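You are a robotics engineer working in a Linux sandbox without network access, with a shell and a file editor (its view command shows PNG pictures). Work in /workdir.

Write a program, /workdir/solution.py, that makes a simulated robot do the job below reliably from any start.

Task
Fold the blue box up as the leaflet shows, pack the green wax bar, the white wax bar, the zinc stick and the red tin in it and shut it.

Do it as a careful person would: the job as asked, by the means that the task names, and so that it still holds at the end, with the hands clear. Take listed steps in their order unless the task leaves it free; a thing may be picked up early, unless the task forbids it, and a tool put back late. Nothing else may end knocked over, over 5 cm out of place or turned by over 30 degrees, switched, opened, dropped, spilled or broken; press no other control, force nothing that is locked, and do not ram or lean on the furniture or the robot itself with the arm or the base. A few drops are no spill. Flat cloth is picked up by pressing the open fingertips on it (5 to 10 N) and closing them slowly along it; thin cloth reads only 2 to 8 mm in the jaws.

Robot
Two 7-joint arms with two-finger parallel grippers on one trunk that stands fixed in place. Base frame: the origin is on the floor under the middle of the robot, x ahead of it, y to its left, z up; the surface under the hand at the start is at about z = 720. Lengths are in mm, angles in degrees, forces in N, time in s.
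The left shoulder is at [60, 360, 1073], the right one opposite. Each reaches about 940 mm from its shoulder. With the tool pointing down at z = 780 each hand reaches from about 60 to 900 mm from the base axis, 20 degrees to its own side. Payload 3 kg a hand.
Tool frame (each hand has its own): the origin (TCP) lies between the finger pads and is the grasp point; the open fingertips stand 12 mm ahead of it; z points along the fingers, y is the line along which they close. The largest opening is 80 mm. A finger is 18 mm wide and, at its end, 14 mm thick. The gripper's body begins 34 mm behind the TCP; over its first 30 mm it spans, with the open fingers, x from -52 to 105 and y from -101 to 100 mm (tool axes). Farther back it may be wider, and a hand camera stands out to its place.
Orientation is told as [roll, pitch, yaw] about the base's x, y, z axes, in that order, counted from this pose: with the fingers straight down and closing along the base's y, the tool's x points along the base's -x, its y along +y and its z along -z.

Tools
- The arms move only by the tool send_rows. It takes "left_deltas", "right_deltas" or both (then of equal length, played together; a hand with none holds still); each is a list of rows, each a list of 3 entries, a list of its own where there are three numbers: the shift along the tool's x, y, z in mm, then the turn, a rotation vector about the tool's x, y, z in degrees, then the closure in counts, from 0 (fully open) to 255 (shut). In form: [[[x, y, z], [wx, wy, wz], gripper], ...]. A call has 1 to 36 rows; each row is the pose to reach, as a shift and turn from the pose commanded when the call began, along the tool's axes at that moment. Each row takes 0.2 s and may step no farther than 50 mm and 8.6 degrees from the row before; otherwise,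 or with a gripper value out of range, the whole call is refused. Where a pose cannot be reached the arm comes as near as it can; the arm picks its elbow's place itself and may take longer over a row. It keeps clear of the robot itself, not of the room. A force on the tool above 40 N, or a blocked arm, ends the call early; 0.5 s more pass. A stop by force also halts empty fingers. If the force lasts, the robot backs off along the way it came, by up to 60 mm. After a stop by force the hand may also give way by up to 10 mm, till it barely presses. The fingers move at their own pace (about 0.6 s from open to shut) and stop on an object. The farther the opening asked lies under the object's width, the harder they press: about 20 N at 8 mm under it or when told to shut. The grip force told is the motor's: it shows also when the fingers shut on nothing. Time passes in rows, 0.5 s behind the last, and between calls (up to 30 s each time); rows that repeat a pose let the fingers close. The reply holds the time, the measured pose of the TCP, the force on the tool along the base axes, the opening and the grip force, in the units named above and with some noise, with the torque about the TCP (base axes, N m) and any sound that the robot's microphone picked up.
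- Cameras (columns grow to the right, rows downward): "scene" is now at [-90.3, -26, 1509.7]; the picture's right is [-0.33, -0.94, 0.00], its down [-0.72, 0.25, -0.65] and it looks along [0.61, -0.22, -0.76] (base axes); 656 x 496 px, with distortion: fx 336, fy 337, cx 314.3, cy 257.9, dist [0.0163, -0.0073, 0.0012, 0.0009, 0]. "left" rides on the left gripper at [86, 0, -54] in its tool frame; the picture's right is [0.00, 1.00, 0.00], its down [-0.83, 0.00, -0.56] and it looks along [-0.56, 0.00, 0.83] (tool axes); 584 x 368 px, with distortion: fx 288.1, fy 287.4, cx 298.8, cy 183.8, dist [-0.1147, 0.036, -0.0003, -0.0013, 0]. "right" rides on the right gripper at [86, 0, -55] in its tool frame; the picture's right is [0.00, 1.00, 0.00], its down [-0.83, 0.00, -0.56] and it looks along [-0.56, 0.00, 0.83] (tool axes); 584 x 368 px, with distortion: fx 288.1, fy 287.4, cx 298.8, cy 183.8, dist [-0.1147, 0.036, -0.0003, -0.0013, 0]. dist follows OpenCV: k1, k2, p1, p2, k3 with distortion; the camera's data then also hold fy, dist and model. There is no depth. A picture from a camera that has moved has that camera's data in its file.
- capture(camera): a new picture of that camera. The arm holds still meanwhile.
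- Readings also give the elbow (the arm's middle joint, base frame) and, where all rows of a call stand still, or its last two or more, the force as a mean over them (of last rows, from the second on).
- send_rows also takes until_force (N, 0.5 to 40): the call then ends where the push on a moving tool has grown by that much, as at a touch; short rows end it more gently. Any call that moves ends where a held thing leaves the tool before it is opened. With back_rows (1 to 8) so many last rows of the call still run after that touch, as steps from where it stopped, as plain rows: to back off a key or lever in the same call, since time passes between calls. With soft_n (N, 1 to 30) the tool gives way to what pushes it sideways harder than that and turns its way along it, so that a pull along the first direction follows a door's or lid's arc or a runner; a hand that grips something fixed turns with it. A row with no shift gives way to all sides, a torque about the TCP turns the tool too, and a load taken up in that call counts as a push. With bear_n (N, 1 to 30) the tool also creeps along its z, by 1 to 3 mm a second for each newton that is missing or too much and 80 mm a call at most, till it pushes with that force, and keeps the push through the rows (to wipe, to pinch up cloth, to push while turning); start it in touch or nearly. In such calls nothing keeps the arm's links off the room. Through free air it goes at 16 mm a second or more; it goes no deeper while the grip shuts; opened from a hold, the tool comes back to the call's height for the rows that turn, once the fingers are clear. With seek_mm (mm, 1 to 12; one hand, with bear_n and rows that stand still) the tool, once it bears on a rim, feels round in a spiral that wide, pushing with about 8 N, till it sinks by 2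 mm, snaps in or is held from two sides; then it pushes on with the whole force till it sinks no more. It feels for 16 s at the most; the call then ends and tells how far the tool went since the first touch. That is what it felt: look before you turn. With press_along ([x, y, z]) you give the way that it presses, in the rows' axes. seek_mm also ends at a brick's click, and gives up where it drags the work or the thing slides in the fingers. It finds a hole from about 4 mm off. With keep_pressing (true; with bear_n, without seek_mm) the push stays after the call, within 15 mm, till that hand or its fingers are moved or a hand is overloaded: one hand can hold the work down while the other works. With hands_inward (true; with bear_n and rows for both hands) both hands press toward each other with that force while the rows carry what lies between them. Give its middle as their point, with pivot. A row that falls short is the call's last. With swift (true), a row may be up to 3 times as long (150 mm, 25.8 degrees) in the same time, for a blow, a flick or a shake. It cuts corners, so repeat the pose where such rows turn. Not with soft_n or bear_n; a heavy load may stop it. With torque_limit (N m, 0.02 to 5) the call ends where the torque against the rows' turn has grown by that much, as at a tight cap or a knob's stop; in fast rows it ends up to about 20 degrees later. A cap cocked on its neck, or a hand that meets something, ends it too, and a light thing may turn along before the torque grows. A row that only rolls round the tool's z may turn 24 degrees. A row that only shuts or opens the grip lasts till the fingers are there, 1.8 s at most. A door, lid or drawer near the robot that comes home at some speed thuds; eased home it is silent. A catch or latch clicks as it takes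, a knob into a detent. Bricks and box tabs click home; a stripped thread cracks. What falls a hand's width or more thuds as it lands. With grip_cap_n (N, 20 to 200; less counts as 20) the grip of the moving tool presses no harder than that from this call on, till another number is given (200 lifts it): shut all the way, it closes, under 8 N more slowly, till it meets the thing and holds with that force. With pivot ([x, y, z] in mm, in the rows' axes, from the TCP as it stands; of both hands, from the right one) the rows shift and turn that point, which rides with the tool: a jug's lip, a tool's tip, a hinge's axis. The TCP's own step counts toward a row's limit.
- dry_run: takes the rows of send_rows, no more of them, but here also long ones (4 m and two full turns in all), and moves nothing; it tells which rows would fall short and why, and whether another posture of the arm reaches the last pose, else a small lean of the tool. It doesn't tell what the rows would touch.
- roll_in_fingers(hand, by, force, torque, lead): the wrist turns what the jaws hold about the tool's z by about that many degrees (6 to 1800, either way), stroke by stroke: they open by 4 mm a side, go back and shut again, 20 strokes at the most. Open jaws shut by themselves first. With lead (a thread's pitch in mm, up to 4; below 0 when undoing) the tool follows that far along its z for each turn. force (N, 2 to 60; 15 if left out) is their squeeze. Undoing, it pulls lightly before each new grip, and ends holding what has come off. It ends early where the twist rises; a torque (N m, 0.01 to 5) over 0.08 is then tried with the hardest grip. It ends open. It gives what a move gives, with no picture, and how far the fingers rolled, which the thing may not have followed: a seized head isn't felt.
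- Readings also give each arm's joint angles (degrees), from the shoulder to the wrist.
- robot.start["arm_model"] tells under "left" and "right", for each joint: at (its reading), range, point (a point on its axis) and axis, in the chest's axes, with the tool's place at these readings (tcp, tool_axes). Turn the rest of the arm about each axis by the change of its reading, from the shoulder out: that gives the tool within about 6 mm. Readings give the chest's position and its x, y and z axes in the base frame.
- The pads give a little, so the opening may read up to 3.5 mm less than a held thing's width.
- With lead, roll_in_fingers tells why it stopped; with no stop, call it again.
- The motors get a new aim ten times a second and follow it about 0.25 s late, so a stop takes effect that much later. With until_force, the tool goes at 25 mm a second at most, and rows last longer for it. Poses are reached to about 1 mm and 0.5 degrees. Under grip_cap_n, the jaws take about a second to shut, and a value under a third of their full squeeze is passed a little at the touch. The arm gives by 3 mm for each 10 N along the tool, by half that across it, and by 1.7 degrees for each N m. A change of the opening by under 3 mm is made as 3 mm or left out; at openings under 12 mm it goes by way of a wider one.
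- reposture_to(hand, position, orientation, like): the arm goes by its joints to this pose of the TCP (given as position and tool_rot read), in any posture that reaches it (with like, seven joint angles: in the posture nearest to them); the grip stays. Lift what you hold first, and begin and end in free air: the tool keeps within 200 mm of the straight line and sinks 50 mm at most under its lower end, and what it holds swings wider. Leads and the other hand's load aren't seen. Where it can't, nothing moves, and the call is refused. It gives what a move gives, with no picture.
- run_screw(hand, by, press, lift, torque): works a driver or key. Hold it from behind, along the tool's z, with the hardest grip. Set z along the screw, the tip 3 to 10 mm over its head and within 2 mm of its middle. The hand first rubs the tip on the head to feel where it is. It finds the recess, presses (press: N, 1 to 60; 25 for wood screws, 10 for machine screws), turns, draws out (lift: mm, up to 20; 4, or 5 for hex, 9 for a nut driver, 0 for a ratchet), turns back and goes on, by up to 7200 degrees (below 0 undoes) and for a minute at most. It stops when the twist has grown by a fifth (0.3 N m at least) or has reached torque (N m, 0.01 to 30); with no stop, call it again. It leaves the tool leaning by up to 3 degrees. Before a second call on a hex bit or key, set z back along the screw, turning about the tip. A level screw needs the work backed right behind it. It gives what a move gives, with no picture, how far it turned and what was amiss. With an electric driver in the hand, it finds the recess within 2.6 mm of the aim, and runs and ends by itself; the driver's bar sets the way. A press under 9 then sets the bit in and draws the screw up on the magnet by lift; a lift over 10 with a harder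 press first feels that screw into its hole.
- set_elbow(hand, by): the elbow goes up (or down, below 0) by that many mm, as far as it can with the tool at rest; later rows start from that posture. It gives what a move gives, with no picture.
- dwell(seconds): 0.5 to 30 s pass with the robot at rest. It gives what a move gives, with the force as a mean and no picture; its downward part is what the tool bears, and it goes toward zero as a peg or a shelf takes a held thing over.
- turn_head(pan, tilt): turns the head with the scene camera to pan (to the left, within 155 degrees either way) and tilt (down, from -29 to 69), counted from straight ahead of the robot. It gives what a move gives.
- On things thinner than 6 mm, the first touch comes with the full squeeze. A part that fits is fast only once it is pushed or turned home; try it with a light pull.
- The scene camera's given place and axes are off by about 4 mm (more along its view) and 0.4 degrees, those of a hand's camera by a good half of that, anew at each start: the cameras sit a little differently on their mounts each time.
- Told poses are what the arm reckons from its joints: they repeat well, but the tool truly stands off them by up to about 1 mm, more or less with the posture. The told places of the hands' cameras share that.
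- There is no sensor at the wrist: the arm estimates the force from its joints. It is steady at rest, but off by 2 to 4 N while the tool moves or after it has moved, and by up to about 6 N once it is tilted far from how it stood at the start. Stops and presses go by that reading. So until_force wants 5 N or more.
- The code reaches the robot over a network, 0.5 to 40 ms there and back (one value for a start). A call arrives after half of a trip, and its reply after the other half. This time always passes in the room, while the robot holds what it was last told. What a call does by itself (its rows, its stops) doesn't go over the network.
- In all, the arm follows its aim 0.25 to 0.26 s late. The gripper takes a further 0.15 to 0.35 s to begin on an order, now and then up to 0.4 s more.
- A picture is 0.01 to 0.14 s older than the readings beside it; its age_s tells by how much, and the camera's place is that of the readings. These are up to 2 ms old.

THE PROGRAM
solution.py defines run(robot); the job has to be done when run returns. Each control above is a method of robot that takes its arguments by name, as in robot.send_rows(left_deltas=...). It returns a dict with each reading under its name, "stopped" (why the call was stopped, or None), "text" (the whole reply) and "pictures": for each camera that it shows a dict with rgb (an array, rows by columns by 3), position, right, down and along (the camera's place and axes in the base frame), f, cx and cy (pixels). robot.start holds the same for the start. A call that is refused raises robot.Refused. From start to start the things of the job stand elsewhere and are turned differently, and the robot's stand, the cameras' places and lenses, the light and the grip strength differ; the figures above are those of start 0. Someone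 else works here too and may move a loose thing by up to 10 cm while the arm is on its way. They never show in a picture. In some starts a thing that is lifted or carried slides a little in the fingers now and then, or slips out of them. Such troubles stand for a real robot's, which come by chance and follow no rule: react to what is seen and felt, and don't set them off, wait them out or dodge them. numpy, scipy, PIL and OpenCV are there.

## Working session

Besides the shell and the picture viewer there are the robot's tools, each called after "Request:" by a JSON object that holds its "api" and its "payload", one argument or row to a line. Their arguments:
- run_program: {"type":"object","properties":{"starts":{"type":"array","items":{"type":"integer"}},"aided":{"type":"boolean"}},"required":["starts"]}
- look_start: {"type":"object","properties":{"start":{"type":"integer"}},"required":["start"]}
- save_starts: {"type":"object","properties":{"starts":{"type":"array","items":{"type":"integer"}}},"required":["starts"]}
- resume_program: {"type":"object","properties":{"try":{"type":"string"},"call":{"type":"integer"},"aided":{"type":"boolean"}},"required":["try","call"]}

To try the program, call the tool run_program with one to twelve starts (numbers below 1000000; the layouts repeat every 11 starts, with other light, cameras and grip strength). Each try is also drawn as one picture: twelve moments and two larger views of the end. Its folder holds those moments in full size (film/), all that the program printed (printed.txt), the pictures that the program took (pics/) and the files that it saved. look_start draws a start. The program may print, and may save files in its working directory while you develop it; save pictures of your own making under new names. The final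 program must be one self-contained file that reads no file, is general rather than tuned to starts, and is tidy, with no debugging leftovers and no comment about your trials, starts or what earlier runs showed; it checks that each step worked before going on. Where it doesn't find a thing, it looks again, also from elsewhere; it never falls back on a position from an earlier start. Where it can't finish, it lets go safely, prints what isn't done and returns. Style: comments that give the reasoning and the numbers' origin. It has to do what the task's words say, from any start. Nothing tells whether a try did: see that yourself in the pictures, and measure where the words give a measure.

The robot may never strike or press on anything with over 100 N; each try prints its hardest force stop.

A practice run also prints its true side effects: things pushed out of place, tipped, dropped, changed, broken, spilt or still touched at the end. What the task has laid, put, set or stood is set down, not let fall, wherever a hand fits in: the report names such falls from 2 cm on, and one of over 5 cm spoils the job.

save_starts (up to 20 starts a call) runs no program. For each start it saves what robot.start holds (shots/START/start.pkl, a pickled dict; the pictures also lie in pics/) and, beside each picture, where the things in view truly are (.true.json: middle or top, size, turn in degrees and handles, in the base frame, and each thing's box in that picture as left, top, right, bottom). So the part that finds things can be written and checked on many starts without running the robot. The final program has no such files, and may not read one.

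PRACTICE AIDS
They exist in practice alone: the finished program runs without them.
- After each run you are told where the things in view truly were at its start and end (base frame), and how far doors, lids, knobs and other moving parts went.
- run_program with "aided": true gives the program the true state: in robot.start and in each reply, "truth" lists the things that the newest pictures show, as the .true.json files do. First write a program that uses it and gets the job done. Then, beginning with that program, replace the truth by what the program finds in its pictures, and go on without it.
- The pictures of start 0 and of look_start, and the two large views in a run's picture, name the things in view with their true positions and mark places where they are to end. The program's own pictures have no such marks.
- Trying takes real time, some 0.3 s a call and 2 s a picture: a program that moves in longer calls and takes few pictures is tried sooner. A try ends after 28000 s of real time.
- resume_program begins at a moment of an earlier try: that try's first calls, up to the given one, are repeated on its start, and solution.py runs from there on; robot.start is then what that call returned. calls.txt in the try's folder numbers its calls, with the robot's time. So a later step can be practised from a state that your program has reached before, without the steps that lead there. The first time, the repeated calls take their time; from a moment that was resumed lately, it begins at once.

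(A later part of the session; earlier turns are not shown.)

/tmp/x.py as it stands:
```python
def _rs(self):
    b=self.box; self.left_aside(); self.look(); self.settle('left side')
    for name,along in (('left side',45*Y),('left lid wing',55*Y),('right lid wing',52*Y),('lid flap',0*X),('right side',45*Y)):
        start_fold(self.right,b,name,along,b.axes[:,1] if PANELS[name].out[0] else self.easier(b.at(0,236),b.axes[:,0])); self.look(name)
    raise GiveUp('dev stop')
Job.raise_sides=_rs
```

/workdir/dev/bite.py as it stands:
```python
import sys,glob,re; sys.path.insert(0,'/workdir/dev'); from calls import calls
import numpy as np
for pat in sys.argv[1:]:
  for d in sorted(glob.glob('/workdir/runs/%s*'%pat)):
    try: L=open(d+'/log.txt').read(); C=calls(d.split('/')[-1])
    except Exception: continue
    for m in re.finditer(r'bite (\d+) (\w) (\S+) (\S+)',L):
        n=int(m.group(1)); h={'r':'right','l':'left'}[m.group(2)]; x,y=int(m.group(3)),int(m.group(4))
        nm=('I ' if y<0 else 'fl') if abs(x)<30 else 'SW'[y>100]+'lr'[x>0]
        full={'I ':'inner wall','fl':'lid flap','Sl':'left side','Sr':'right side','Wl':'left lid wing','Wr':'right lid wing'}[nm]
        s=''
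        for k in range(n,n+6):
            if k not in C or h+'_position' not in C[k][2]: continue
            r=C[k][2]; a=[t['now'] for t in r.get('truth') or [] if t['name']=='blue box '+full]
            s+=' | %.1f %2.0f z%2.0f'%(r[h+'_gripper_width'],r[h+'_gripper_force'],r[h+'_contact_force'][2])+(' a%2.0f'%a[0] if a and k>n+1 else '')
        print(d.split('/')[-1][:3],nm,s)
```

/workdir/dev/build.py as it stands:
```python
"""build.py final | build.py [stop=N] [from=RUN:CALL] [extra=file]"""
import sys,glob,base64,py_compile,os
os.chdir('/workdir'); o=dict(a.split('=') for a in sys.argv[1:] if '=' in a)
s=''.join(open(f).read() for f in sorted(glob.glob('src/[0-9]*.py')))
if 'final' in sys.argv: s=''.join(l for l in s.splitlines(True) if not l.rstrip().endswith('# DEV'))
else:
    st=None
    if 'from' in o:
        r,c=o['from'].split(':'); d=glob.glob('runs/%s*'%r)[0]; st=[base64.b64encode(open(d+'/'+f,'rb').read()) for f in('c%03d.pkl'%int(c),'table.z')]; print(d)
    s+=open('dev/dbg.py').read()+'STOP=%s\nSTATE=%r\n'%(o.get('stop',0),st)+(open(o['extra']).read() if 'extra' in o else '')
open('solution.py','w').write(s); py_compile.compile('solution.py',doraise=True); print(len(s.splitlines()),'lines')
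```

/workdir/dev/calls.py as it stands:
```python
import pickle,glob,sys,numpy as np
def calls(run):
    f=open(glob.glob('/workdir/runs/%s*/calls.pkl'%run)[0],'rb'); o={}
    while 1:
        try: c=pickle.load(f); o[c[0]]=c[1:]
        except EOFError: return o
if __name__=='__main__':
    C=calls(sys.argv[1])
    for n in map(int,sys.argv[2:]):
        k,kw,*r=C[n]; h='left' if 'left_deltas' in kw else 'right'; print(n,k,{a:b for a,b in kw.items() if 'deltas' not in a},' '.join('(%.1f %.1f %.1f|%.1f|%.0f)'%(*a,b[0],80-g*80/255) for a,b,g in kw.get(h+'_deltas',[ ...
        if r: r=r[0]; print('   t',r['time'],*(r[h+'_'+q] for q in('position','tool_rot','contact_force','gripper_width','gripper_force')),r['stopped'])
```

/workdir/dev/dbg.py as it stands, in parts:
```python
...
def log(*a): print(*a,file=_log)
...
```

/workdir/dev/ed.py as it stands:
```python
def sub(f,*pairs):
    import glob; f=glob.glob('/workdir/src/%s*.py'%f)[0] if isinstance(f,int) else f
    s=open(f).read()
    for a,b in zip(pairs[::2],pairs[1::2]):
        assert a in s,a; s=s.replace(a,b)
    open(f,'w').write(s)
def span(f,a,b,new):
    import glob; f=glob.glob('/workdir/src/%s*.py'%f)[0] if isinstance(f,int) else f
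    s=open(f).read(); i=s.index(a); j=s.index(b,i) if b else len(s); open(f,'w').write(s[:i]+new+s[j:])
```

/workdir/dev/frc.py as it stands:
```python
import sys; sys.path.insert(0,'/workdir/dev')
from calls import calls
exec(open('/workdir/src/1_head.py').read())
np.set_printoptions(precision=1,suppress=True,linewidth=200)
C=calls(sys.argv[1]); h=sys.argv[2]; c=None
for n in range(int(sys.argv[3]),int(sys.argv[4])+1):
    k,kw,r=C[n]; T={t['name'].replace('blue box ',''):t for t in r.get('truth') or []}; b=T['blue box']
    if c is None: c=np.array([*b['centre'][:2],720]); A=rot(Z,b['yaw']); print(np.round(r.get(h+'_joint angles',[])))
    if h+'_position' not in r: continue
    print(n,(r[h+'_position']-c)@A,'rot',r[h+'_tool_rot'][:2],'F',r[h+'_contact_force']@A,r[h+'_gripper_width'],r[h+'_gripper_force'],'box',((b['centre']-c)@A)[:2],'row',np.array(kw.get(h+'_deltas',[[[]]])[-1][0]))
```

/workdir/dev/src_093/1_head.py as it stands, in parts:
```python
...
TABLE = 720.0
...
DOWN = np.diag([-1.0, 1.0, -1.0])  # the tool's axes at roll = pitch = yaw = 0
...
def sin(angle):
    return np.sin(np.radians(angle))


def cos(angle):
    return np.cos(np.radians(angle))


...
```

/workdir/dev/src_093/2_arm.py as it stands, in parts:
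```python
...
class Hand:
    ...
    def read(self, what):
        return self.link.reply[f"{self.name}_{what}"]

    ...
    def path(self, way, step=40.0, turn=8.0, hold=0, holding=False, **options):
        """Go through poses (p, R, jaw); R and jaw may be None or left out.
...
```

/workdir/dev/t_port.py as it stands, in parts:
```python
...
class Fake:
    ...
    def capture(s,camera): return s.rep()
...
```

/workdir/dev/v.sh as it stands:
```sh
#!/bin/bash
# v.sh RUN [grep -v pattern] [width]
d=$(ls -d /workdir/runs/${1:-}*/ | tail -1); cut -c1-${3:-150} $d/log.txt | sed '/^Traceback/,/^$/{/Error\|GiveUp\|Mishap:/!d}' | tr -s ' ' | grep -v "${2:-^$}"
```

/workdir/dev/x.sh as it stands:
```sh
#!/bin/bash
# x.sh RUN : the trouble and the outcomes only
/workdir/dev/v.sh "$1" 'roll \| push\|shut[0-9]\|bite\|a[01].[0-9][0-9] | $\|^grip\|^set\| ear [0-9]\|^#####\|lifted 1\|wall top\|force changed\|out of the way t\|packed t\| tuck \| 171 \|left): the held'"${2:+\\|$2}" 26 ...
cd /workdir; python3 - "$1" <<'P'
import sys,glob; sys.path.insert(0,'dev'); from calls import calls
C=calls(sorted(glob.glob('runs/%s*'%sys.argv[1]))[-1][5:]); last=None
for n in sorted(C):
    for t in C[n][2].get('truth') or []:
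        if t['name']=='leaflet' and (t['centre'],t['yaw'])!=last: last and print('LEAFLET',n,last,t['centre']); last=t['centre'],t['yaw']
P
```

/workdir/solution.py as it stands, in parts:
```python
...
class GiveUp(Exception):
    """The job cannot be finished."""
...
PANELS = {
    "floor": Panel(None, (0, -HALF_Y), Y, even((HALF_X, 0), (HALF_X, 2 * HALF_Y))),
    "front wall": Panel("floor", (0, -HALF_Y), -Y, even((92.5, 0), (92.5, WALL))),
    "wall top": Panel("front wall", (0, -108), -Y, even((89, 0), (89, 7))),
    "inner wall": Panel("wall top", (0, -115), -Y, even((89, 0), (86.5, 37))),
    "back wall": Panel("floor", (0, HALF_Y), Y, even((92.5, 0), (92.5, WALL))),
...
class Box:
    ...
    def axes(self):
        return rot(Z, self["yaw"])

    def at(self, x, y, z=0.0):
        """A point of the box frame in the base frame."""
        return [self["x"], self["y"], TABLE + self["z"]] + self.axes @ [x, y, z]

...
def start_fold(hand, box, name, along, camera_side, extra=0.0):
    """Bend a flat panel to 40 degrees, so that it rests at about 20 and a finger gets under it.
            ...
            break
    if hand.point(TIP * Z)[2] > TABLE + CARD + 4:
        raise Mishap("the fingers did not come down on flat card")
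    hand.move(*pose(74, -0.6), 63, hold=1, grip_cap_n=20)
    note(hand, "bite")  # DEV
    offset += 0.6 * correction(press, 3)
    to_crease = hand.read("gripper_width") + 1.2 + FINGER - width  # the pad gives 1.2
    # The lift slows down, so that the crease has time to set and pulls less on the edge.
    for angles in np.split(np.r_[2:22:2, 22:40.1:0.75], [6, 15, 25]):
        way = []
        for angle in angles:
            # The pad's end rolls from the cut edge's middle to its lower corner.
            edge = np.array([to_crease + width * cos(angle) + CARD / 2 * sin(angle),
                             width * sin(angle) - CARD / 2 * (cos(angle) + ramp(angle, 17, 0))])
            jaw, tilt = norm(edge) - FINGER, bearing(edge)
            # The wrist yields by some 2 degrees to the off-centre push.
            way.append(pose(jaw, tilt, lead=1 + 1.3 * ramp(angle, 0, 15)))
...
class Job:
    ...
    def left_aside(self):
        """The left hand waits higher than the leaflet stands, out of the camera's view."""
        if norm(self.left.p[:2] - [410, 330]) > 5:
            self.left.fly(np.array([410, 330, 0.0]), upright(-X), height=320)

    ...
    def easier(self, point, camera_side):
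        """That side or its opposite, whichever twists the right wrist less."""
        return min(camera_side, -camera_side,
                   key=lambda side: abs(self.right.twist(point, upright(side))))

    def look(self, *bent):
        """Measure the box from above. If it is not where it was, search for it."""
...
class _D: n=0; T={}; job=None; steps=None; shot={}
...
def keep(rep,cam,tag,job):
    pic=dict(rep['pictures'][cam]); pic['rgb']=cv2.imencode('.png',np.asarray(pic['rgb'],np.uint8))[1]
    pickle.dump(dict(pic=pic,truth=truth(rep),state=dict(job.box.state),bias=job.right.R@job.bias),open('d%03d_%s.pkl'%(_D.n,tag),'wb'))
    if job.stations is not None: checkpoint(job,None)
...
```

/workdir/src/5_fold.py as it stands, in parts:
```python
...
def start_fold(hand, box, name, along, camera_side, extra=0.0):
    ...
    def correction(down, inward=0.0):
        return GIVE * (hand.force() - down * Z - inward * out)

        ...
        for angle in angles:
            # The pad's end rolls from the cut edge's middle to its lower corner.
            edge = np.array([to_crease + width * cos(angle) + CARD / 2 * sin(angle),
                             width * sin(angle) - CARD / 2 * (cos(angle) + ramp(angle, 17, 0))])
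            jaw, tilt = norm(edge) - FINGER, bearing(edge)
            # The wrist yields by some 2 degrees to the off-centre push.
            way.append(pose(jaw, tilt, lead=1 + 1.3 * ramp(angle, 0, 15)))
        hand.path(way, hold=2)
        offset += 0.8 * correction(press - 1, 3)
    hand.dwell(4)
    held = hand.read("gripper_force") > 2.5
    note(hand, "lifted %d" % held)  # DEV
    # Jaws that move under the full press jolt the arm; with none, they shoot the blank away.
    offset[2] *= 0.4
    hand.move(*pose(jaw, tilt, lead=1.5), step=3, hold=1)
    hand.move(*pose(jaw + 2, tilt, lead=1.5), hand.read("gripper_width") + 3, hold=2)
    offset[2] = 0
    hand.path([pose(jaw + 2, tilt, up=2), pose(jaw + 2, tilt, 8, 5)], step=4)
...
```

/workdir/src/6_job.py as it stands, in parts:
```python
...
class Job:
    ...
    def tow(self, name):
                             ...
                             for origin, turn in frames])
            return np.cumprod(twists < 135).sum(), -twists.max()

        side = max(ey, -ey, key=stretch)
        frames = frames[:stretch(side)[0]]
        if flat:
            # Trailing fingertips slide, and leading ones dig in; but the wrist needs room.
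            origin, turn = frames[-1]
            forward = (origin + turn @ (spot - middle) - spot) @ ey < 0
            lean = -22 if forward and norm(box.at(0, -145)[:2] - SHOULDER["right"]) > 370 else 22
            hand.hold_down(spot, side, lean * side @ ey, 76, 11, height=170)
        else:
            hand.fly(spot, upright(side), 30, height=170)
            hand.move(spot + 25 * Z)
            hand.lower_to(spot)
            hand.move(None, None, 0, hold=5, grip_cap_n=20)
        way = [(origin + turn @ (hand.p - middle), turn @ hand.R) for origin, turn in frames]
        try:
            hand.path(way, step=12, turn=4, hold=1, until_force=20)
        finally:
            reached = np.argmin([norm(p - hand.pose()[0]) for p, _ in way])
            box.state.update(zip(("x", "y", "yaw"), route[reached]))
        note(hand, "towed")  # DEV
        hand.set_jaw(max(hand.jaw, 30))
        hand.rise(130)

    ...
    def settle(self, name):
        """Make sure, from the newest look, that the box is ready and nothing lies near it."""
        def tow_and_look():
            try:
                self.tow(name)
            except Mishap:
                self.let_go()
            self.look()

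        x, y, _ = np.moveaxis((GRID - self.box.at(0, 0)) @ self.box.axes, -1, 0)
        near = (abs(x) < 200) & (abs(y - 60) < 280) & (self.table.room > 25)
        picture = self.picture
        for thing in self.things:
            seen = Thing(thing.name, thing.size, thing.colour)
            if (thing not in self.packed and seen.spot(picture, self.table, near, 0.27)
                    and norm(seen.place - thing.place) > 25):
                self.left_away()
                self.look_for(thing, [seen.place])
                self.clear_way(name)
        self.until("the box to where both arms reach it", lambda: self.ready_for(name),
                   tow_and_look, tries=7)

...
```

Request:
{"api": "resume_program", "payload": {
  "try": "097_start5",
  "call": 76,
  "aided": true
}}

```text
start 5: the program ran to its end; ended at 426 s after 145 calls; force stops 0; side effects: none; picture: runs/098_start5/film.png
truly, at the start (base frame, mm): blue box middle [623.0, -259.0, 721.0], turned -90.0 degrees; green wax bar middle [567.0, 66.0, 732.0], turned 90.0 degrees; blue box inside top [624.0, -259.0, 723.0], turned -90.0 degrees; white wax bar middle [502.0, -65.0, 732.0], turned 173.0 degrees; zinc stick middle [599.0, -562.0, 733.0], turned -116.0 degrees; red tin middle [683.0, -492.0, 731.0], turned -135.0 degrees; leaflet middle [710.0, 154.0, 853.0], turned -79.0 degrees; blue box left side middle [623.0, -148.0, 721.0], turned to 0.0 degrees (shut 90.0, open 0.0); blue box right front ear middle [533.0, -370.0, 721.0], turned to 0.0 degrees (shut 90.0, open 0.0); blue box inner wall middle [489.0, -259.0, 721.0], turned to 0.0 degrees (shut 90.0, open 0.0); blue box left front ear middle [533.0, -148.0, 721.0], turned to 0.0 degrees (shut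 90.0, open 0.0); blue box left back ear middle [711.0, -148.0, 721.0], turned to 0.0 degrees (shut 90.0, open 0.0); blue box wall top middle [511.0, -259.0, 721.0], turned to -0.0 degrees (shut 90.0, open 0.0); blue box front wall middle [534.0, -259.0, 721.0], turned to -0.0 degrees (shut 90.0, open 0.0); blue box left lid wing middle [797.0, -158.0, 721.0], turned to 0.0 degrees (shut 90.0, open 0.0); blue box right side middle [623.0, -370.0, 721.0], turned to 0.0 degrees (shut 90.0, open 0.0)
truly, at the end (base frame, mm): blue box middle [547.0, -217.0, 722.0], turned -168.0 degrees; green wax bar middle [448.0, 100.0, 732.0], turned 100.0 degrees; blue box inside top [547.0, -219.0, 723.0], turned -168.0 degrees; white wax bar middle [447.0, 208.0, 732.0], turned -165.0 degrees; zinc stick middle [537.0, 145.0, 733.0], turned -49.0 degrees; red tin middle [456.0, -35.0, 731.0], turned -84.0 degrees; blue box back wall middle [566.0, -304.0, 722.0], turned to 0.0 degrees (shut 90.0, open 0.0); blue box left back ear middle [673.0, -280.0, 726.0], turned to 0.0 degrees (shut 90.0, open 0.0); blue box left side middle [655.0, -194.0, 726.0], turned to 14.7 degrees (shut 90.0, open 0.0); blue box lid middle [584.0, -386.0, 722.0], turned to -0.0 degrees (shut 90.0, open 0.0); blue box left lid wing middle [683.0, -366.0, 725.0], turned to 13.0 degrees (shut 90.0, open 0.0); blue box right back ear middle [459.0, -327.0, 728.0], turned to 0.0 degrees (shut 90.0, open 0.0); blue box right side middle [440.0, -241.0, 728.0], turned to 20.6 degrees (shut 90.0, open 0.0); blue box front wall middle [528.0, -131.0, 722.0], turned to 0.1 degrees (shut 90.0, open 0.0); blue box left front ear middle [635.0, -106.0, 726.0], turned to 0.0 degrees (shut 90.0, open 0.0); blue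 box wall top middle [523.0, -108.0, 722.0], turned to 0.1 degrees (shut 90.0, open 0.0)
truly, parts that move: blue box left side turns from 90 (shut) to 0 (open) degrees: 0 at the start, 0 to 34 on the way, 14.7 at the end; blue box right front ear turns from 90 (shut) to 0 (open) degrees: 0 at the start, 0 to 0 on the way, 0 at the end; blue box inner wall turns from 90 (shut) to 0 (open) degrees: 0 at the start, 0 to 0 on the way, -0 at the end; blue box left front ear turns from 90 (shut) to 0 (open) degrees: 0 at the start, 0 to 0 on the way, 0 at the end; blue box left back ear turns from 90 (shut) to 0 (open) degrees: 0 at the start, 0 to 0 on the way, 0 at the end; blue box wall top turns from 90 (shut) to 0 (open) degrees: -0 at the start, -0 to 0.1 on the way, 0.1 at the end; blue box front wall turns from 90 (shut) to 0 (open) degrees: -0 at the start, -0 to 0.1 on the way, 0.1 at the end; blue box left lid wing turns from 90 (shut) to 0 (open) degrees: 0 at the start, 0 to 33.7 on the way, 13 at the end
Stopped: dev stop. Not done: raise the sides; fold the front ears in; roll the front wall over; fold the back ears in; fold the wings, the flap and the back wall; pack the four things; shut the lid.
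```

```bash
cd /workdir && sed -i 's/range(n-1,n+4)/range(n,n+6)/' dev/bite.py; dev/x.sh 098 | head -30; python3 dev/bite.py 098
```

```text
look 78 a0.93 | [623 -259 -90]
== tow t142
 towed 85 r -4 -57 17 F 4 6 14 w76 [595 -225 -124]
look 91 a0.09 ERR[-28.7 -3.8 -44.3] | 
== tow t169
 towed 100 r -2 -58 17 F 6 4 14 w76 [567 -219 -156]
== tow t190
 towed 113 r -2 -57 17 F 2 4 11 w76 [559 -221 -168]
 lifted 0 131 r -81 44 26 F -1 1 22 w63 Sl15
look 139 a0.92 Sl10 | [553 -221 -168]
 lifted 0 152 r -71 163 23 F -3 1 24 w63 Wl13
look 160 a0.93 Wl9 | [549 -220 -168]
look 180 a0.89 Wr21 | [549 -220 -168]
 lifted 0 192 r -1 222 23 F 0 2 24 w63 fl11
look 200 a0.90 Wr25 fl15 | [546 -217 -168]
look 221 a0.87 Sr17 fl23 | Sr21
 raise GiveUp('dev stop')
<run_path>.GiveUp: dev stop
098 Sl  | 73.5 18 z27 | 72.8 18 z25 | 71.2 18 z25 a25 | 69.5 18 z25 a34 | 63.0  0 z22 a15 | 63.0  0 z22 a15
098 Wl  | 72.8 18 z26 | 72.0 19 z26 | 70.8 17 z26 a25 | 69.0 18 z26 a34 | 62.8  0 z23 a13 | 62.8  0 z23 a13
098 Wr  | 70.5 19 z26 | 70.0 17 z25 | 68.8 19 z27 a24 | 67.5 13 z22 a32 | 66.2  9 z25 a38 | 66.2  9 z25 a38
098 fl  | 70.2 17 z24 | 69.8 18 z24 | 68.2 16 z24 a25 | 67.2 12 z22 a30 | 63.2  0 z23 a11 | 63.2  0 z23 a11
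098 Sr  | 73.2 18 z26 | 72.8 19 z27 | 71.0 19 z28 a26 | 69.2 19 z26 a34 | 66.5 12 z23 a41 | 66.5 11 z23 a41
```

```bash
cd /workdir && cat > dev/bite2.py <<'E'
import sys,glob,re; sys.path.insert(0,'/workdir/dev'); from calls import calls
exec(open('/workdir/src/1_head.py').read())
for pat in sys.argv[1:]:
  for d in sorted(glob.glob('/workdir/runs/%s*'%pat)):
    try: L=open(d+'/log.txt').read(); C=calls(d.split('/')[-1])
    except Exception: continue
    for m in re.finditer(r'bite (\d+) (\w) (\S+) (\S+)',L):
        n=int(m.group(1)); h={'r':'right','l':'left'}[m.group(2)]; x,y=int(m.group(3)),int(m.group(4))
        nm=('I ' if y<0 else 'fl') if abs(x)<30 else 'SW'[y>100]+'lr'[x>0]
        if nm=='I ': continue
        full={'fl':'lid flap','Sl':'left side','Sr':'right side','Wl':'left lid wing','Wr':'right lid wing'}[nm]; W={'f':30,'S':39,'W':31}[nm[0]]
        s='';z0=None;sg=None
        P=[]
        for k in range(n,n+40):
            if k not in C or h+'_position' not in C[k][2]: continue
            r=C[k][2]; a=[t['now'] for t in r.get('truth') or [] if t['name']=='blue box '+full]
            R=Rotation.from_euler('xyz',r[h+'_tool_rot'],degrees=True).as_matrix()@DOWN; p=np.array(r[h+'_position']); w=r[h+'_gripper_width']
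            if C[k][0]=='dwell': break
            P.append((R,p,w,a[0] if a else 0,r[h+'_gripper_force']))
        sg=np.sign(P[-1][0][2,1])
        if P[0][3]>5: continue
        for R,p,w,a,f in P:
            zi=(p+R@[0,-sg*(w/2+(14 if R[2,1]*sg>0 else 0)),12])[2]-TABLE; zo=(p+R@[0,sg*w/2,12])[2]-TABLE
            s+=' | i%.1f d%4.1f a%2.0f'%(zi,zo-(1.5+W*sin(a)-1.5*cos(a)),a) if f>1 else ' | SLIP'
        print(d.split('/')[-1][:3],nm,s)
E
python3 dev/bite2.py 08[167] 09
```

```text
081 Sl  | i3.5 d 1.4 a 0 | i2.6 d 1.5 a13 | i1.7 d 1.3 a26 | i1.3 d 1.1 a41
081 Sr  | i3.4 d 0.9 a 0 | i2.6 d 0.9 a12 | i1.8 d 1.0 a25 | i1.3 d 0.7 a38
081 Wl  | i3.2 d 0.9 a 1 | i2.7 d 1.0 a13 | i1.9 d 1.1 a27 | i1.5 d 1.0 a41
081 Wr  | i3.5 d 1.2 a 0 | i3.0 d 1.3 a11 | i1.9 d 1.0 a24 | i1.5 d 1.1 a36
081 fl  | i3.4 d 1.1 a 1 | i2.8 d 1.2 a13 | i2.1 d 1.5 a26 | i1.8 d 1.8 a40
086 Wl  | i2.7 d 0.6 a 0 | i2.2 d 0.7 a14 | i1.3 d 0.7 a27 | SLIP
086 Wr  | i2.6 d-1.1 a 0 | i2.3 d-1.3 a13 | i1.4 d-1.4 a28 | i1.0 d-1.6 a42
087 Wl  | i2.7 d 0.7 a 0 | i2.0 d 0.6 a14 | i1.1 d 0.5 a28 | i1.1 d 0.7 a40
087 Wr  | i2.8 d-1.3 a 0 | i2.3 d-1.5 a14 | i1.5 d-1.8 a29 | i1.1 d-1.8 a43
087 fl  | i2.8 d 0.7 a 0 | i2.1 d 0.7 a13 | i1.3 d 0.8 a25 | i1.3 d 1.2 a38
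090 Sr  | i3.0 d 0.7 a 0 | i2.0 d 0.6 a11 | i1.2 d 0.8 a24 | SLIP
091 Sl  | i3.1 d 1.1 a 0 | i2.1 d 0.9 a13 | i1.5 d 1.2 a28 | i1.8 d 1.2 a42
091 Sr  | i3.3 d 1.1 a 0 | i2.4 d 0.9 a12 | i1.3 d 0.8 a25 | SLIP
091 Wl  | i2.8 d 0.8 a 0 | i2.4 d 0.8 a14 | i1.6 d 0.9 a28 | i2.0 d 0.9 a43
091 Wr  | i3.3 d 0.8 a 0 | i2.5 d 0.7 a13 | i1.5 d 0.4 a26 | i1.6 d 0.7 a39
093 Sl  | i3.1 d 1.1 a-0 | i2.2 d 1.2 a13 | i1.3 d 1.0 a28 | i2.1 d 1.0 a42
093 Sr  | i2.7 d 0.7 a 0 | i2.2 d 0.7 a12 | i1.1 d 0.4 a25 | i1.3 d 0.3 a40
093 Wr  | i3.0 d 0.7 a 0 | i2.6 d 0.7 a12 | i1.6 d 0.5 a26 | i2.3 d 0.5 a41
093 Wl  | i3.2 d 1.1 a 0 | i2.5 d 1.0 a14 | i1.6 d 1.0 a28 | i2.0 d 1.0 a43
093 fl  | i2.9 d 0.9 a 0 | i2.6 d 1.4 a13 | i1.6 d 1.5 a26 | i1.9 d 1.5 a42
096 Sl  | i2.8 d 0.8 a 0 | i1.8 d 0.5 a14 | i0.9 d 0.5 a28 | i1.0 d 0.2 a42
096 Sr  | i2.7 d 0.7 a 0 | i2.0 d 0.6 a11 | i1.2 d 0.5 a24 | i1.2 d 0.5 a39
096 Wr  | i2.8 d 0.6 a 0 | i2.2 d 0.5 a12 | i1.1 d 0.2 a26 | i1.1 d 0.4 a39
096 Wl  | i2.6 d 0.5 a 0 | i2.2 d 0.5 a14 | i1.3 d 0.4 a29 | SLIP
096 fl  | i2.6 d 0.5 a 0 | i2.1 d 0.9 a12 | i1.2 d 0.9 a26 | i1.6 d 1.3 a40
097 Sl  | i2.3 d 0.3 a 0 | i1.4 d 0.3 a13 | i0.7 d 0.3 a28 | SLIP
097 Sr  | i2.6 d-1.0 a 0 | i1.9 d-1.2 a13 | i1.1 d-1.2 a28 | i0.9 d-1.2 a41
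097 Wr  | i2.4 d 0.1 a 0 | i2.1 d 0.3 a12 | i1.0 d 0.0 a26 | i0.6 d 0.2 a37
097 Wl  | i2.6 d 0.5 a 1 | i1.7 d 0.6 a15 | i1.0 d 0.7 a27 | SLIP
097 fl  | i2.5 d 0.5 a 0 | i1.9 d 0.6 a13 | i1.2 d 0.9 a25 | SLIP
098 Sl  | i2.5 d 0.5 a 0 | i1.7 d 0.4 a12 | i0.8 d 0.5 a25 | i0.9 d 0.4 a34 | SLIP
098 Wl  | i2.4 d 0.5 a 0 | i1.8 d 0.3 a13 | i1.2 d 0.6 a25 | i0.8 d 0.4 a34 | SLIP
098 Wr  | i2.6 d 0.1 a 0 | i2.3 d 0.1 a11 | i1.3 d 0.1 a24 | i1.1 d-0.0 a32 | i0.9 d 0.1 a38
098 fl  | i2.5 d 0.4 a 0 | i1.9 d 0.5 a12 | i1.1 d 0.8 a25 | i0.8 d 1.0 a30 | SLIP
098 Sr  | i2.6 d-1.5 a 0 | i2.3 d-1.5 a12 | i1.1 d-1.6 a26 | i1.2 d-1.7 a34 | i1.2 d-1.9 a41
```

```bash
cd /workdir && cat > /tmp/e.py <<'E'
exec(open('dev/ed.py').read())
sub(5,'''        offset += 0.8 * correction(press - 1, 3)
''','''        offset += 0.8 * correction(press + angle / 5, 3)  # the rising panel props the hand up
''')
sub(6,'''            forward = (origin + turn @ (spot - middle) - spot) @ ey < 0
''','''            forward = (origin + turn @ (spot - middle) - spot) @ ey < -2 * abs(swings[-1])
''')
E
python3 /tmp/e.py; python3 dev/build.py from=097:76 extra=/tmp/x.py
```

```text
runs/097_start5
1687 lines
```

Request:
{"api": "resume_program", "payload": {
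  "try": "097_start5",
  "call": 76,
  "aided": true
}}

```text
start 5: the program ran to its end; ended at 257 s after 59 calls; force stops 1, the hardest at 40 N; side effects: none; picture: runs/099_start5/film.png
truly, at the start (base frame, mm): blue box middle [623.0, -259.0, 721.0], turned -90.0 degrees; green wax bar middle [567.0, 66.0, 732.0], turned 90.0 degrees; blue box inside top [624.0, -259.0, 723.0], turned -90.0 degrees; white wax bar middle [502.0, -65.0, 732.0], turned 173.0 degrees; zinc stick middle [599.0, -562.0, 733.0], turned -116.0 degrees; red tin middle [683.0, -492.0, 731.0], turned -135.0 degrees; leaflet middle [710.0, 154.0, 853.0], turned -79.0 degrees; blue box left side middle [623.0, -148.0, 721.0], turned to 0.0 degrees (shut 90.0, open 0.0); blue box right front ear middle [533.0, -370.0, 721.0], turned to 0.0 degrees (shut 90.0, open 0.0); blue box inner wall middle [489.0, -259.0, 721.0], turned to 0.0 degrees (shut 90.0, open 0.0); blue box left front ear middle [533.0, -148.0, 721.0], turned to 0.0 degrees (shut 90.0, open 0.0); blue box left back ear middle [711.0, -148.0, 721.0], turned to 0.0 degrees (shut 90.0, open 0.0); blue box wall top middle [511.0, -259.0, 721.0], turned to -0.0 degrees (shut 90.0, open 0.0); blue box front wall middle [534.0, -259.0, 721.0], turned to -0.0 degrees (shut 90.0, open 0.0); blue box left lid wing middle [797.0, -158.0, 721.0], turned to 0.0 degrees (shut 90.0, open 0.0); blue box right side middle [623.0, -370.0, 721.0], turned to 0.0 degrees (shut 90.0, open 0.0)
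truly, at the end (base frame, mm): blue box middle [549.0, -226.0, 722.0], turned -170.0 degrees; green wax bar middle [448.0, 100.0, 732.0], turned 100.0 degrees; blue box inside top [550.0, -228.0, 723.0], turned -170.0 degrees; white wax bar middle [447.0, 208.0, 732.0], turned -165.0 degrees; zinc stick middle [537.0, 145.0, 733.0], turned -49.0 degrees; red tin middle [456.0, -35.0, 731.0], turned -84.0 degrees; blue box left lid wing middle [678.0, -382.0, 723.0], turned to 6.5 degrees (shut 90.0, open 0.0); blue box left back ear middle [673.0, -295.0, 726.0], turned to 0.0 degrees (shut 90.0, open 0.0); blue box lid middle [578.0, -396.0, 722.0], turned to 0.0 degrees (shut 90.0, open 0.0); blue box back wall middle [564.0, -314.0, 722.0], turned to -0.0 degrees (shut 90.0, open 0.0); blue box lid flap middle [591.0, -474.0, 722.0], turned to 0.1 degrees (shut 90.0, open 0.0); blue box left side middle [658.0, -208.0, 726.0], turned to 12.8 degrees (shut 90.0, open 0.0); blue box right lid wing middle [478.0, -416.0, 722.0], turned to 0.0 degrees (shut 90.0, open 0.0); blue box right back ear middle [455.0, -332.0, 722.0], turned to 0.0 degrees (shut 90.0, open 0.0); blue box left front ear middle [643.0, -119.0, 726.0], turned to 0.0 degrees (shut 90.0, open 0.0); blue box right side middle [440.0, -245.0, 722.0], turned to 0.0 degrees (shut 90.0, open 0.0)
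truly, parts that move: blue box left side turns from 90 (shut) to 0 (open) degrees: 0 at the start, 0 to 33 on the way, 12.8 at the end; blue box right front ear turns from 90 (shut) to 0 (open) degrees: 0 at the start, 0 to 0 on the way, 0 at the end; blue box inner wall turns from 90 (shut) to 0 (open) degrees: 0 at the start, 0 to 0 on the way, -0 at the end; blue box left front ear turns from 90 (shut) to 0 (open) degrees: 0 at the start, 0 to 0 on the way, 0 at the end; blue box left back ear turns from 90 (shut) to 0 (open) degrees: 0 at the start, 0 to 0 on the way, 0 at the end; blue box wall top turns from 90 (shut) to 0 (open) degrees: -0 at the start, -0 to -0 on the way, -0 at the end; blue box front wall turns from 90 (shut) to 0 (open) degrees: -0 at the start, -0 to -0 on the way, 0 at the end; blue box left lid wing turns from 90 (shut) to 0 (open) degrees: 0 at the start, 0 to 24.4 on the way, 6.5 at the end
Stopped: stopped in row 2 (right hand): the force on the tool passed its limit at 40 N (the readings are from after the stop); the commanded pose is now the measured one. Not done: raise the sides; fold the front ears in; roll the front wall over; fold the back ears in; fold the wings, the flap and the back wall; pack the four things; shut the lid.
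```

```bash
cd /workdir && dev/x.sh 099 | head -30; python3 dev/bite.py 099
```

```text
look 78 a0.93 | [623 -259 -90]
== tow t142
look 89 a0.92 | [581 -256 -140]
== tow t165
look 102 a0.93 | [558 -225 -169]
 lifted 0 114 r -82 45 26 F 1 1 30 w63 Sl13
look 122 a0.92 Sl10 | [553 -226 -169]
 ! 132 row 2 (right): the force passed its limit at 40 N
<run_path>.Mishap: stopped in row 2 (right hand): the force on the tool passed its limit at 40 N (the readings are from after the stop); the commanded pose is now the mea
099 Sl  | 72.8 17 z27 | 72.2 18 z26 | 70.5 18 z26 a25 | 69.0 18 z27 a33 | 62.8  0 z29 a13 | 62.8  0 z29 a13
099 Wl  | 72.5 17 z26 | 72.0 18 z26 | 70.5 19 z29 a24 | 68.5  0 z 3 a 6 | 68.8  0 z 1 a 6 | 79.5  0 z 1 a 6
```

```bash
cd /workdir && grep "force changed" runs/099*/log.txt | cut -c1-200; python3 dev/frc.py 099 right 81 85 | cut -c1-140;  python3 dev/frc.py 099 right 92 98 | cut -c1-140; python3 - <<'E'
import sys; sys.path.insert(0,'dev'); from calls import calls
C=calls('099')
for n in range(82,98):
    if C[n][2].get('stopped'): print(n,len(C[n][1]['right_deltas']),C[n][2]['stopped'])
E
```

```text
   ! 84 row 25 (right): the force changed
   ! 97 row 20 (right): the force changed
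[   1.   37.    9.  116.   -3.   48. -168.]
81 [ -0.5 -65.2  25.6] rot [-0.1, -22.0] F [-0.5 -0.7 -1.1] 76.0 0.1 box [0. 0.] row [ 54.1   0.  134. ]
82 [ -0.2 -64.8  15.6] rot [0.0, -22.0] F [-0.1  0.4  0.6] 76.0 0.2 box [0. 0.] row [3.7 0.  9.3]
83 [ -0.3 -64.6  15.3] rot [0.0, -22.0] F [ 0.4 -3.3 10. ] 76.0 0.1 box [0. 0.] row [1.8 0.1 3.5]
84 [-57.  -80.6  16.3] rot [0.7, -21.7] F [ 0.1 -1.2 -0.1] 76.0 0.0 box [ -3. -42.] row [ -11.7 -101.3    4.7]
85 [-56.8 -80.3  18.4] rot [0.7, -21.7] F [-0.1 -0.8 -0.9] 76.0 0.0 box [ -3. -42.] row [-0.7  0.  -1.9]
[ -26.   41.   36.  126.   -9.   31. -117.]
92 [  0.6 -65.6  25.2] rot [-0.2, -22.1] F [ 1.   0.2 -0.6] 76.0 0.0 box [0. 0.] row [ 54.1   0.  134. ]
93 [  0.5 -65.3  15.9] rot [-0.1, -22.1] F [0.1 0.4 0.1] 76.0 0.1 box [0. 0.] row [3.7 0.  9.3]
94 [  0.5 -65.4  15.5] rot [-0.1, -22.0] F [ 3.9 -1.9 13.8] 76.0 0.0 box [0. 0.] row [ 1.7 -0.3  4. ]
95 [  0.5 -65.3  15.6] rot [-0.2, -22.0] F [0.7 0.6 7.7] 76.0 0.2 box [0. 0.] row [-1.1  0.9 -1.1]
96 [  0.5 -65.4  15.5] rot [-0.1, -22.0] F [ 1.5  0.2 10.3] 76.0 0.1 box [0. 0.] row [ 0.5 -0.1  1. ]
97 [-36.5 -96.3  16.6] rot [0.5, -21.8] F [-0.4 -0.5 -0.9] 76.0 0.1 box [ -2.3 -38.5] row [-31.8 -39.3  12.9]
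98 [-36.3 -96.2  18.7] rot [0.5, -21.8] F [-0.9 -0.4 -2.1] 76.0 0.0 box [ -2.3 -38.5] row [-0.7  0.  -1.9]
84 36 stopped in row 25 (right hand): the force on the tool changed by as much as was asked; the commanded pose now lies on the row's line, as far along as the tool got
97 20 stopped in row 20 (right hand): the force on the tool changed by as much as was asked; the commanded pose now lies on the row's line, as far along as the tool got
```

```bash
cd /workdir && cat > /tmp/e.py <<'E'
exec(open('dev/ed.py').read())
sub(5,'''        offset += 0.8 * correction(press + angle / 5, 3)  # the rising panel props the hand up
''','''        offset += 0.8 * correction(press - 1, 3)
''')
sub(6,'until_force=20','until_force=26','tow_and_look, tries=7','tow_and_look, tries=10')
E
python3 /tmp/e.py; python3 dev/build.py
```

```text
1681 lines
```

Request:
{"api": "run_program", "payload": {
  "starts": [4],
  "aided": true
}}

```text
start 4: the program ran to its end; ended at 1561 s after 793 calls; force stops 2, the hardest at 52 N; side effects: none; picture: runs/100_start4/film.png
truly, at the start (base frame, mm): blue box middle [501.0, -463.0, 721.0], turned -111.0 degrees; green wax bar middle [592.0, -187.0, 732.0], turned 119.0 degrees; blue box inside top [503.0, -464.0, 723.0], turned -111.0 degrees; white wax bar middle [540.0, -80.0, 732.0], turned 147.0 degrees; zinc stick middle [641.0, -709.0, 733.0], turned -55.0 degrees; red tin middle [435.0, -691.0, 731.0], turned 151.0 degrees; blue box right front ear middle [378.0, -535.0, 721.0], turned to 0.0 degrees (shut 90.0, open 0.0); blue box wall top middle [397.0, -424.0, 721.0], turned to -0.0 degrees (shut 90.0, open 0.0); blue box inner wall middle [376.0, -416.0, 721.0], turned to 0.0 degrees (shut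 90.0, open 0.0); blue box front wall middle [418.0, -432.0, 721.0], turned to -0.0 degrees (shut 90.0, open 0.0); blue box right side middle [461.0, -567.0, 721.0], turned to 0.0 degrees (shut 90.0, open 0.0); leaflet middle [826.0, -149.0, 853.0], turned -87.0 degrees; blue box left front ear middle [456.0, -328.0, 721.0], turned to 0.0 degrees (shut 90.0, open 0.0); blue box right back ear middle [544.0, -598.0, 721.0], turned to 0.0 degrees (shut 90.0, open 0.0); blue box left side middle [541.0, -359.0, 721.0], turned to 0.0 degrees (shut 90.0, open 0.0); blue box back wall middle [584.0, -495.0, 721.0], turned to -0.0 degrees (shut 90.0, open 0.0)
truly, at the end (base frame, mm): green wax bar middle [602.0, -186.0, 735.0], turned 93.0 degrees; blue box inside top [547.0, -201.0, 723.0], turned -177.0 degrees; white wax bar middle [489.0, -193.0, 735.0], turned 93.0 degrees; blue box lid middle [547.0, -207.0, 760.0], turned to 93.2 degrees (shut 90.0, open 0.0); blue box left back ear middle [619.0, -262.0, 741.0], turned to 89.2 degrees (shut 90.0, open 0.0); blue box back wall middle [550.0, -270.0, 741.0], turned to 86.7 degrees (shut 90.0, open 0.0); blue box left lid wing middle [633.0, -200.0, 746.0], turned to 92.8 degrees (shut 90.0, open 0.0); blue box left side middle [638.0, -196.0, 741.0], turned to 89.7 degrees (shut 90.0, open 0.0); blue box wall top middle [544.0, -134.0, 761.0], turned to 88.1 degrees (shut 90.0, open 0.0); blue box lid flap middle [544.0, -142.0, 745.0], turned to 85.9 degrees (shut 90.0, open 0.0); blue box inner wall middle [544.0, -137.0, 742.0], turned to 90.9 degrees (shut 90.0, open 0.0); blue box right lid wing middle [460.0, -208.0, 746.0], turned to 89.4 degrees (shut 90.0, open 0.0); blue box front wall middle [543.0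, -130.0, 741.0], turned to 89.2 degrees (shut 90.0, open 0.0); blue box right side middle [455.0, -204.0, 741.0], turned to 89.0 degrees (shut 90.0, open 0.0); leaflet middle [826.0, -149.0, 853.0], turned -87.0 degrees
truly, parts that move: blue box right front ear turns from 90 (shut) to 0 (open) degrees: 0 at the start, -24.5 to 152.4 on the way, 89.5 at the end; blue box wall top turns from 90 (shut) to 0 (open) degrees: -0 at the start, -0.9 to 97.2 on the way, 88.1 at the end; blue box inner wall turns from 90 (shut) to 0 (open) degrees: 0 at the start, -0.1 to 104.9 on the way, 90.9 at the end; blue box front wall turns from 90 (shut) to 0 (open) degrees: -0 at the start, -0.1 to 91.6 on the way, 89.2 at the end; blue box right side turns from 90 (shut) to 0 (open) degrees: 0 at the start, 0 to 146.6 on the way, 89 at the end; blue box left front ear turns from 90 (shut) to 0 (open) degrees: 0 at the start, -42.5 to 146.1 on the way, 89.5 at the end; blue box right back ear turns from 90 (shut) to 0 (open) degrees: 0 at the start, -24.9 to 158.1 on the way, 89.2 at the end; blue box left side turns from 90 (shut) to 0 (open) degrees: 0 at the start, 0 to 152 on the way, 89.7 at the end
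Getting the right lid wing folded up: stopped in row 5 (right hand): the force on the tool passed its limit at 52 N (the readings are from after the stop); the commanded pose is now the measured one
Getting the left lid wing folded up: stopped in row 1 (right hand): the force on the tool passed its limit at 42 N (the readings are from after the stop); the commanded pose is now the measured one
The box is folded, packed and shut.
```

```bash
cd /workdir && dev/x.sh 100 | head -90; python3 dev/bite.py 100
```

```text
station [[480.0, -200.0, 176.0], [500.0, -130.0, 176.0], [545.0, -200.0, 182.0]] bias [-1.4 -0.8 2.7] head error [-6.1 4.9 0. ]
green 10 0.65 (-290 -14) ERR [-2.3 0.7 -0.2]
look 43 a0.93 | [501 -463 -111]
== the left side folded up t86
== tow t86
 towed 51 r -3 -65 16 F 1 5 12 w76 [477 -202 176]
look 57 a0.93 | [477 -200 176]
 lifted 0 69 r -81 45 26 F 2 -0 24 w62 Sl14
look 77 a0.90 Sl12 BEl-6 | [472 -201 176]
== the left side folded up t163
 lifted 0 88 r -83 45 26 F 0 1 25 w62 Sl23
look 96 a0.89 Sl28 | [468 -202 176]
== the left side folded up t205
 over 0.3 114 r -77 45 28 F -3 3 10 w0 Sl152 FEl-42 BEl-43
look 124 a0.96 Sl91 FEl-20 BEl-21 | Sl90 FEl-19 BEl-20
look 126 a0.95 BEr-4 | 
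== the right side folded up t262
== tow t262
 towed 132 r -92 -0 44 F 1 1 0 w2 [545 -200 -178]
look 157 a0.94 Sr14 | [546 -202 -178] Sr17
== the right side folded up t325
 over -0.1 176 r 78 44 29 F 6 1 8 w0 Sr147 FEr-24 BEr-25
look 186 a0.99 Sr87 FEr-11 BEr-11 | Sr87 FEr-10 BEr-10
== the front ears folded in t384
look 225 a0.98 FEl86 FEr89 | Sl90 Sr87 FEl86 FEr89
== the front wall t461
look 250 a0.94 I8 | [545 -199 -177]
== the front wall t512
 lifted 0 264 l -1 -104 27 F -2 -2 23 w64 F2 T12 I35
look 272 a0.96 I19 | [543 -201 -177] F0
== the front wall t560
 ! 308 heard: click, click
look 316 a1.00 F87 T85 I96 | 
== the front wall t631
== the back ears folded in t654
look 364 a0.98 BEl94 BEr96 | BEr93
look 366 a0.98 Wr-4 | 
== the right lid wing folded up t725
 lifted 0 378 r 71 160 23 F -2 -1 21 w62 Wr12
look 386 a0.98 Wr5 | 
== the right lid wing folded up t769
 ! 397 row 5 (right): the force passed its limit at 52 N
MISHAP stopped in row 5 (right hand): the force on the tool passed its limit | start_fold
look 402 a0.98 Wr13 | [552 -198 -175]
== the right lid wing folded up t803
 lifted 0 415 r 71 160 23 F 2 0 22 w62 Wr27
look 423 a0.98 Wr25 | 
== the right lid wing folded up t848
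 over -0.1 441 r 81 159 23 F 3 -1 3 w0 Wr155
look 451 a0.98 Wr94 | 
look 453 a0.98 Wl-4 | 
== the left lid wing folded up t905
== tow t905
 towed 459 r -92 -0 44 F -0 0 -0 w2 [501 -132 176]
 ! 471 row 1 (right): the force passed its limit at 42 N
MISHAP stopped in row 1 (right hand): the force on the tool passed its limit | start_fold
look 476 a0.97 | [497 -130 175]
== the left lid wing folded up t945
 lifted 0 489 r -72 163 23 F -1 2 22 w62 Wl13
look 497 a0.95 Wl8 | [495 -131 175]
== the left lid wing folded up t989
 lifted 0 509 r -74 163 24 F -6 -0 25 w62 Wl44
look 517 a0.97 Wl14 | [490 -131 174] Wl22
== the left lid wing folded up t1032
 over -1.2 534 r -79 163 22 F 1 2 4 w0 Wl157
look 544 a0.97 Wl96 | Wl93
look 546 a0.99 fl7 | 
== the lid flap folded up t1086
 lifted 0 558 r -1 220 22 F 0 2 26 w62 fl9
look 566 a1.00 fl11 | 
== the lid flap folded up t1128
look 586 a0.99 fl20 | fl26
== the lid flap folded up t1170
 over -0.2 603 r -0 246 32 F -0 4 0 w0 fl105
look 613 a0.98 fl61 | fl61
look 634 a0.97 fl57 | 
== the back wall raised t1258
== tow t1258
 towed 640 r -92 -0 44 F 1 -0 -2 w2 [545 -200 -178]
 raised 658 r 88 68 141 F -0 0 0 w3 L6 Wr89
look 667 a0.97 B36 Wr90 | B36 L0
look 670 a0.95 fl61 | 
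== the lid shut t1503
 180 787 r -22 36 42 F -2 1 1 w80 [547 -200 -177] BEl89 BEr89 L93 fl86
look 793 a0.93 Sl95 B89 L90 | 
100 Sl  | 73.9 15 z27 | 73.3 18 z28 | 71.4 20 z27 a26 | 69.9 15 z28 a33 | 62.1  0 z26 a14 | 62.1  0 z26 a14
100 Sl  | 71.6 16 z28 | 68.6 14 z28 | 65.9  8 z26 a42 | 63.8  4 z26 a50 | 61.8  0 z26 a23 | 61.8  0 z26 a23
100 Sr  | 70.9 16 z29 | 70.3 14 z27 | 69.0 14 z26 a23 | 68.0 11 z26 a30 | 66.3  7 z27 a38 | 66.1  7 z27 a38
100 I   | 73.3 17 z30 | 73.0 15 z29 | 70.3 19 z27 a12 | 69.2 16 z24 a16 | 67.3 11 z26 a26 | 67.1 11 z26 a27
100 I   | 70.3 18 z31 | 69.2 14 z32 | 67.1  8 z26 a26 | 65.4  5 z30 a31 | 64.4  3 z27 a35 | 64.4  2 z27 a35
100 Wr  | 73.2 16 z31 | 72.8 19 z26 | 71.4 17 z29 a23 | 70.1 14 z26 a31 | 62.5  0 z23 a12 | 62.5  0 z23 a12
100 Wr  | 68.2 12 z33 | 67.1 10 z29 | 65.0  5 z27 a37 | 63.8  1 z24 a44 | 67.1  0 z 6 a20 | 67.3  1 z 4 a20
100 Wr  | 71.6 17 z32 | 68.8 14 z30 | 65.9  7 z26 a46 | 63.8  2 z25 a54 | 61.6  0 z23 a27 | 61.6  0 z23 a27
100 Wl  | 73.9 16 z26 | 73.3 20 z29 | 71.8 15 z28 a27 | 68.4 14 z25 a34 | 61.6  0 z23 a13 | 61.6  0 z23 a13
100 Wl  | 66.1  7 z28 | 64.4  3 z26 | 63.3  0 z28 a39 | 62.5  0 z25 a43 | 62.3  0 z26 a44 | 62.3  0 z26 a44
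100 fl  | 70.7 14 z27 | 70.1 13 z28 | 69.0 14 z28 a24 | 62.5  0 z23 a 9 | 61.6  0 z27 a 9 | 61.6  0 z27 a 9
100 fl  | 71.1 16 z29 | 69.9 12 z29 | 68.2 12 z27 a34 | 66.9  8 z27 a41 | 65.2  4 z26 a48 | 65.2  4 z26 a48
```

```bash
cd /workdir && cp solution.py dev/sol_100.py; cat > /tmp/x.py <<'E'
def _rs(self):
    b=self.box; self.left_aside(); self.look()
    for name,along in (('left side',45*Y),):
        start_fold(self.right,b,name,along,b.axes[:,1] if PANELS[name].out[0] else self.easier(b.at(0,236),b.axes[:,0])); self.look(name)
    raise GiveUp('dev stop')
Job.raise_sides=_rs
E
python3 dev/build.py from=100:57 extra=/tmp/x.py; python3 - <<'E'
s=open('solution.py').read()
s=s.replace('[6, 15, 25])','[6, 15, 21,23,25,27,29,31,33])').replace('''        offset += 0.8 * correction(press - 1, 3)
''','''        offset += 0.8 * correction(press - 1, 3)
        keep(hand.robot.capture(camera="right"), "right", "hand", _D.job)
''')
open('solution.py','w').write(s)
E
```

```text
runs/100_start4
1687 lines
```

Request:
{"api": "resume_program", "payload": {
  "try": "100_start4",
  "call": 57,
  "aided": true
}}

```text
start 4: the program ran to its end; ended at 170 s after 38 calls; force stops 0; side effects: none; picture: runs/101_start4/film.png
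truly, at the start (base frame, mm): blue box middle [501.0, -463.0, 721.0], turned -111.0 degrees; green wax bar middle [592.0, -187.0, 732.0], turned 119.0 degrees; blue box inside top [503.0, -464.0, 723.0], turned -111.0 degrees; white wax bar middle [540.0, -80.0, 732.0], turned 147.0 degrees; zinc stick middle [641.0, -709.0, 733.0], turned -55.0 degrees; red tin middle [435.0, -691.0, 731.0], turned 151.0 degrees; blue box right front ear middle [378.0, -535.0, 721.0], turned to 0.0 degrees (shut 90.0, open 0.0); blue box wall top middle [397.0, -424.0, 721.0], turned to -0.0 degrees (shut 90.0, open 0.0); blue box inner wall middle [376.0, -416.0, 721.0], turned to 0.0 degrees (shut 90.0, open 0.0); blue box front wall middle [418.0, -432.0, 721.0], turned to -0.0 degrees (shut 90.0, open 0.0); blue box right side middle [461.0, -567.0, 721.0], turned to 0.0 degrees (shut 90.0, open 0.0); leaflet middle [826.0, -149.0, 853.0], turned -87.0 degrees; blue box left front ear middle [456.0, -328.0, 721.0], turned to 0.0 degrees (shut 90.0, open 0.0); blue box right back ear middle [544.0, -598.0, 721.0], turned to 0.0 degrees (shut 90.0, open 0.0); blue box left side middle [541.0, -359.0, 721.0], turned to 0.0 degrees (shut 90.0, open 0.0); blue box back wall middle [584.0, -495.0, 721.0], turned to -0.0 degrees (shut 90.0, open 0.0)
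truly, at the end (base frame, mm): blue box middle [471.0, -201.0, 722.0], turned 175.0 degrees; green wax bar middle [458.0, 100.0, 732.0], turned 174.0 degrees; blue box inside top [471.0, -202.0, 723.0], turned 175.0 degrees; white wax bar middle [619.0, 100.0, 732.0], turned 164.0 degrees; zinc stick middle [641.0, -709.0, 733.0], turned -55.0 degrees; red tin middle [435.0, -691.0, 731.0], turned 151.0 degrees; blue box back wall middle [464.0, -289.0, 722.0], turned to 0.0 degrees (shut 90.0, open 0.0); blue box left back ear middle [574.0, -297.0, 724.0], turned to 0.0 degrees (shut 90.0, open 0.0); blue box left side middle [581.0, -210.0, 724.0], turned to 8.0 degrees (shut 90.0, open 0.0); blue box lid middle [457.0, -373.0, 722.0], turned to -0.0 degrees (shut 90.0, open 0.0); blue box left lid wing middle [558.0, -383.0, 722.0], turned to 0.0 degrees (shut 90.0, open 0.0); blue box front wall middle [478.0, -112.0, 722.0], turned to 0.0 degrees (shut 90.0, open 0.0); blue box left front ear middle [588.0, -120.0, 724.0], turned to 0.0 degrees (shut 90.0, open 0.0); blue box right back ear middle [353.0, -280.0, 722.0], turned to 0.0 degrees (shut 90.0, open 0.0); blue box right side middle [360.0, -192.0, 722.0], turned to 0.1 degrees (shut 90.0, open 0.0); blue box wall top middle [480.0, -89.0, 722.0], turned to -0.0 degrees (shut 90.0, open 0.0)
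truly, parts that move: blue box right front ear turns from 90 (shut) to 0 (open) degrees: 0 at the start, 0 to 0 on the way, 0 at the end; blue box wall top turns from 90 (shut) to 0 (open) degrees: -0 at the start, -0 to -0 on the way, -0 at the end; blue box inner wall turns from 90 (shut) to 0 (open) degrees: 0 at the start, 0 to 0 on the way, -0 at the end; blue box front wall turns from 90 (shut) to 0 (open) degrees: -0 at the start, -0 to -0 on the way, 0 at the end; blue box right side turns from 90 (shut) to 0 (open) degrees: 0 at the start, 0 to 0.1 on the way, 0.1 at the end; blue box left front ear turns from 90 (shut) to 0 (open) degrees: 0 at the start, 0 to 0 on the way, 0 at the end; blue box right back ear turns from 90 (shut) to 0 (open) degrees: 0 at the start, 0 to 0 on the way, 0 at the end; blue box left side turns from 90 (shut) to 0 (open) degrees: 0 at the start, 0 to 12.2 on the way, 8 at the end
Stopped: dev stop. Not done: raise the sides; fold the front ears in; roll the front wall over; fold the back ears in; fold the wings, the flap and the back wall; pack the four things; shut the lid.
```

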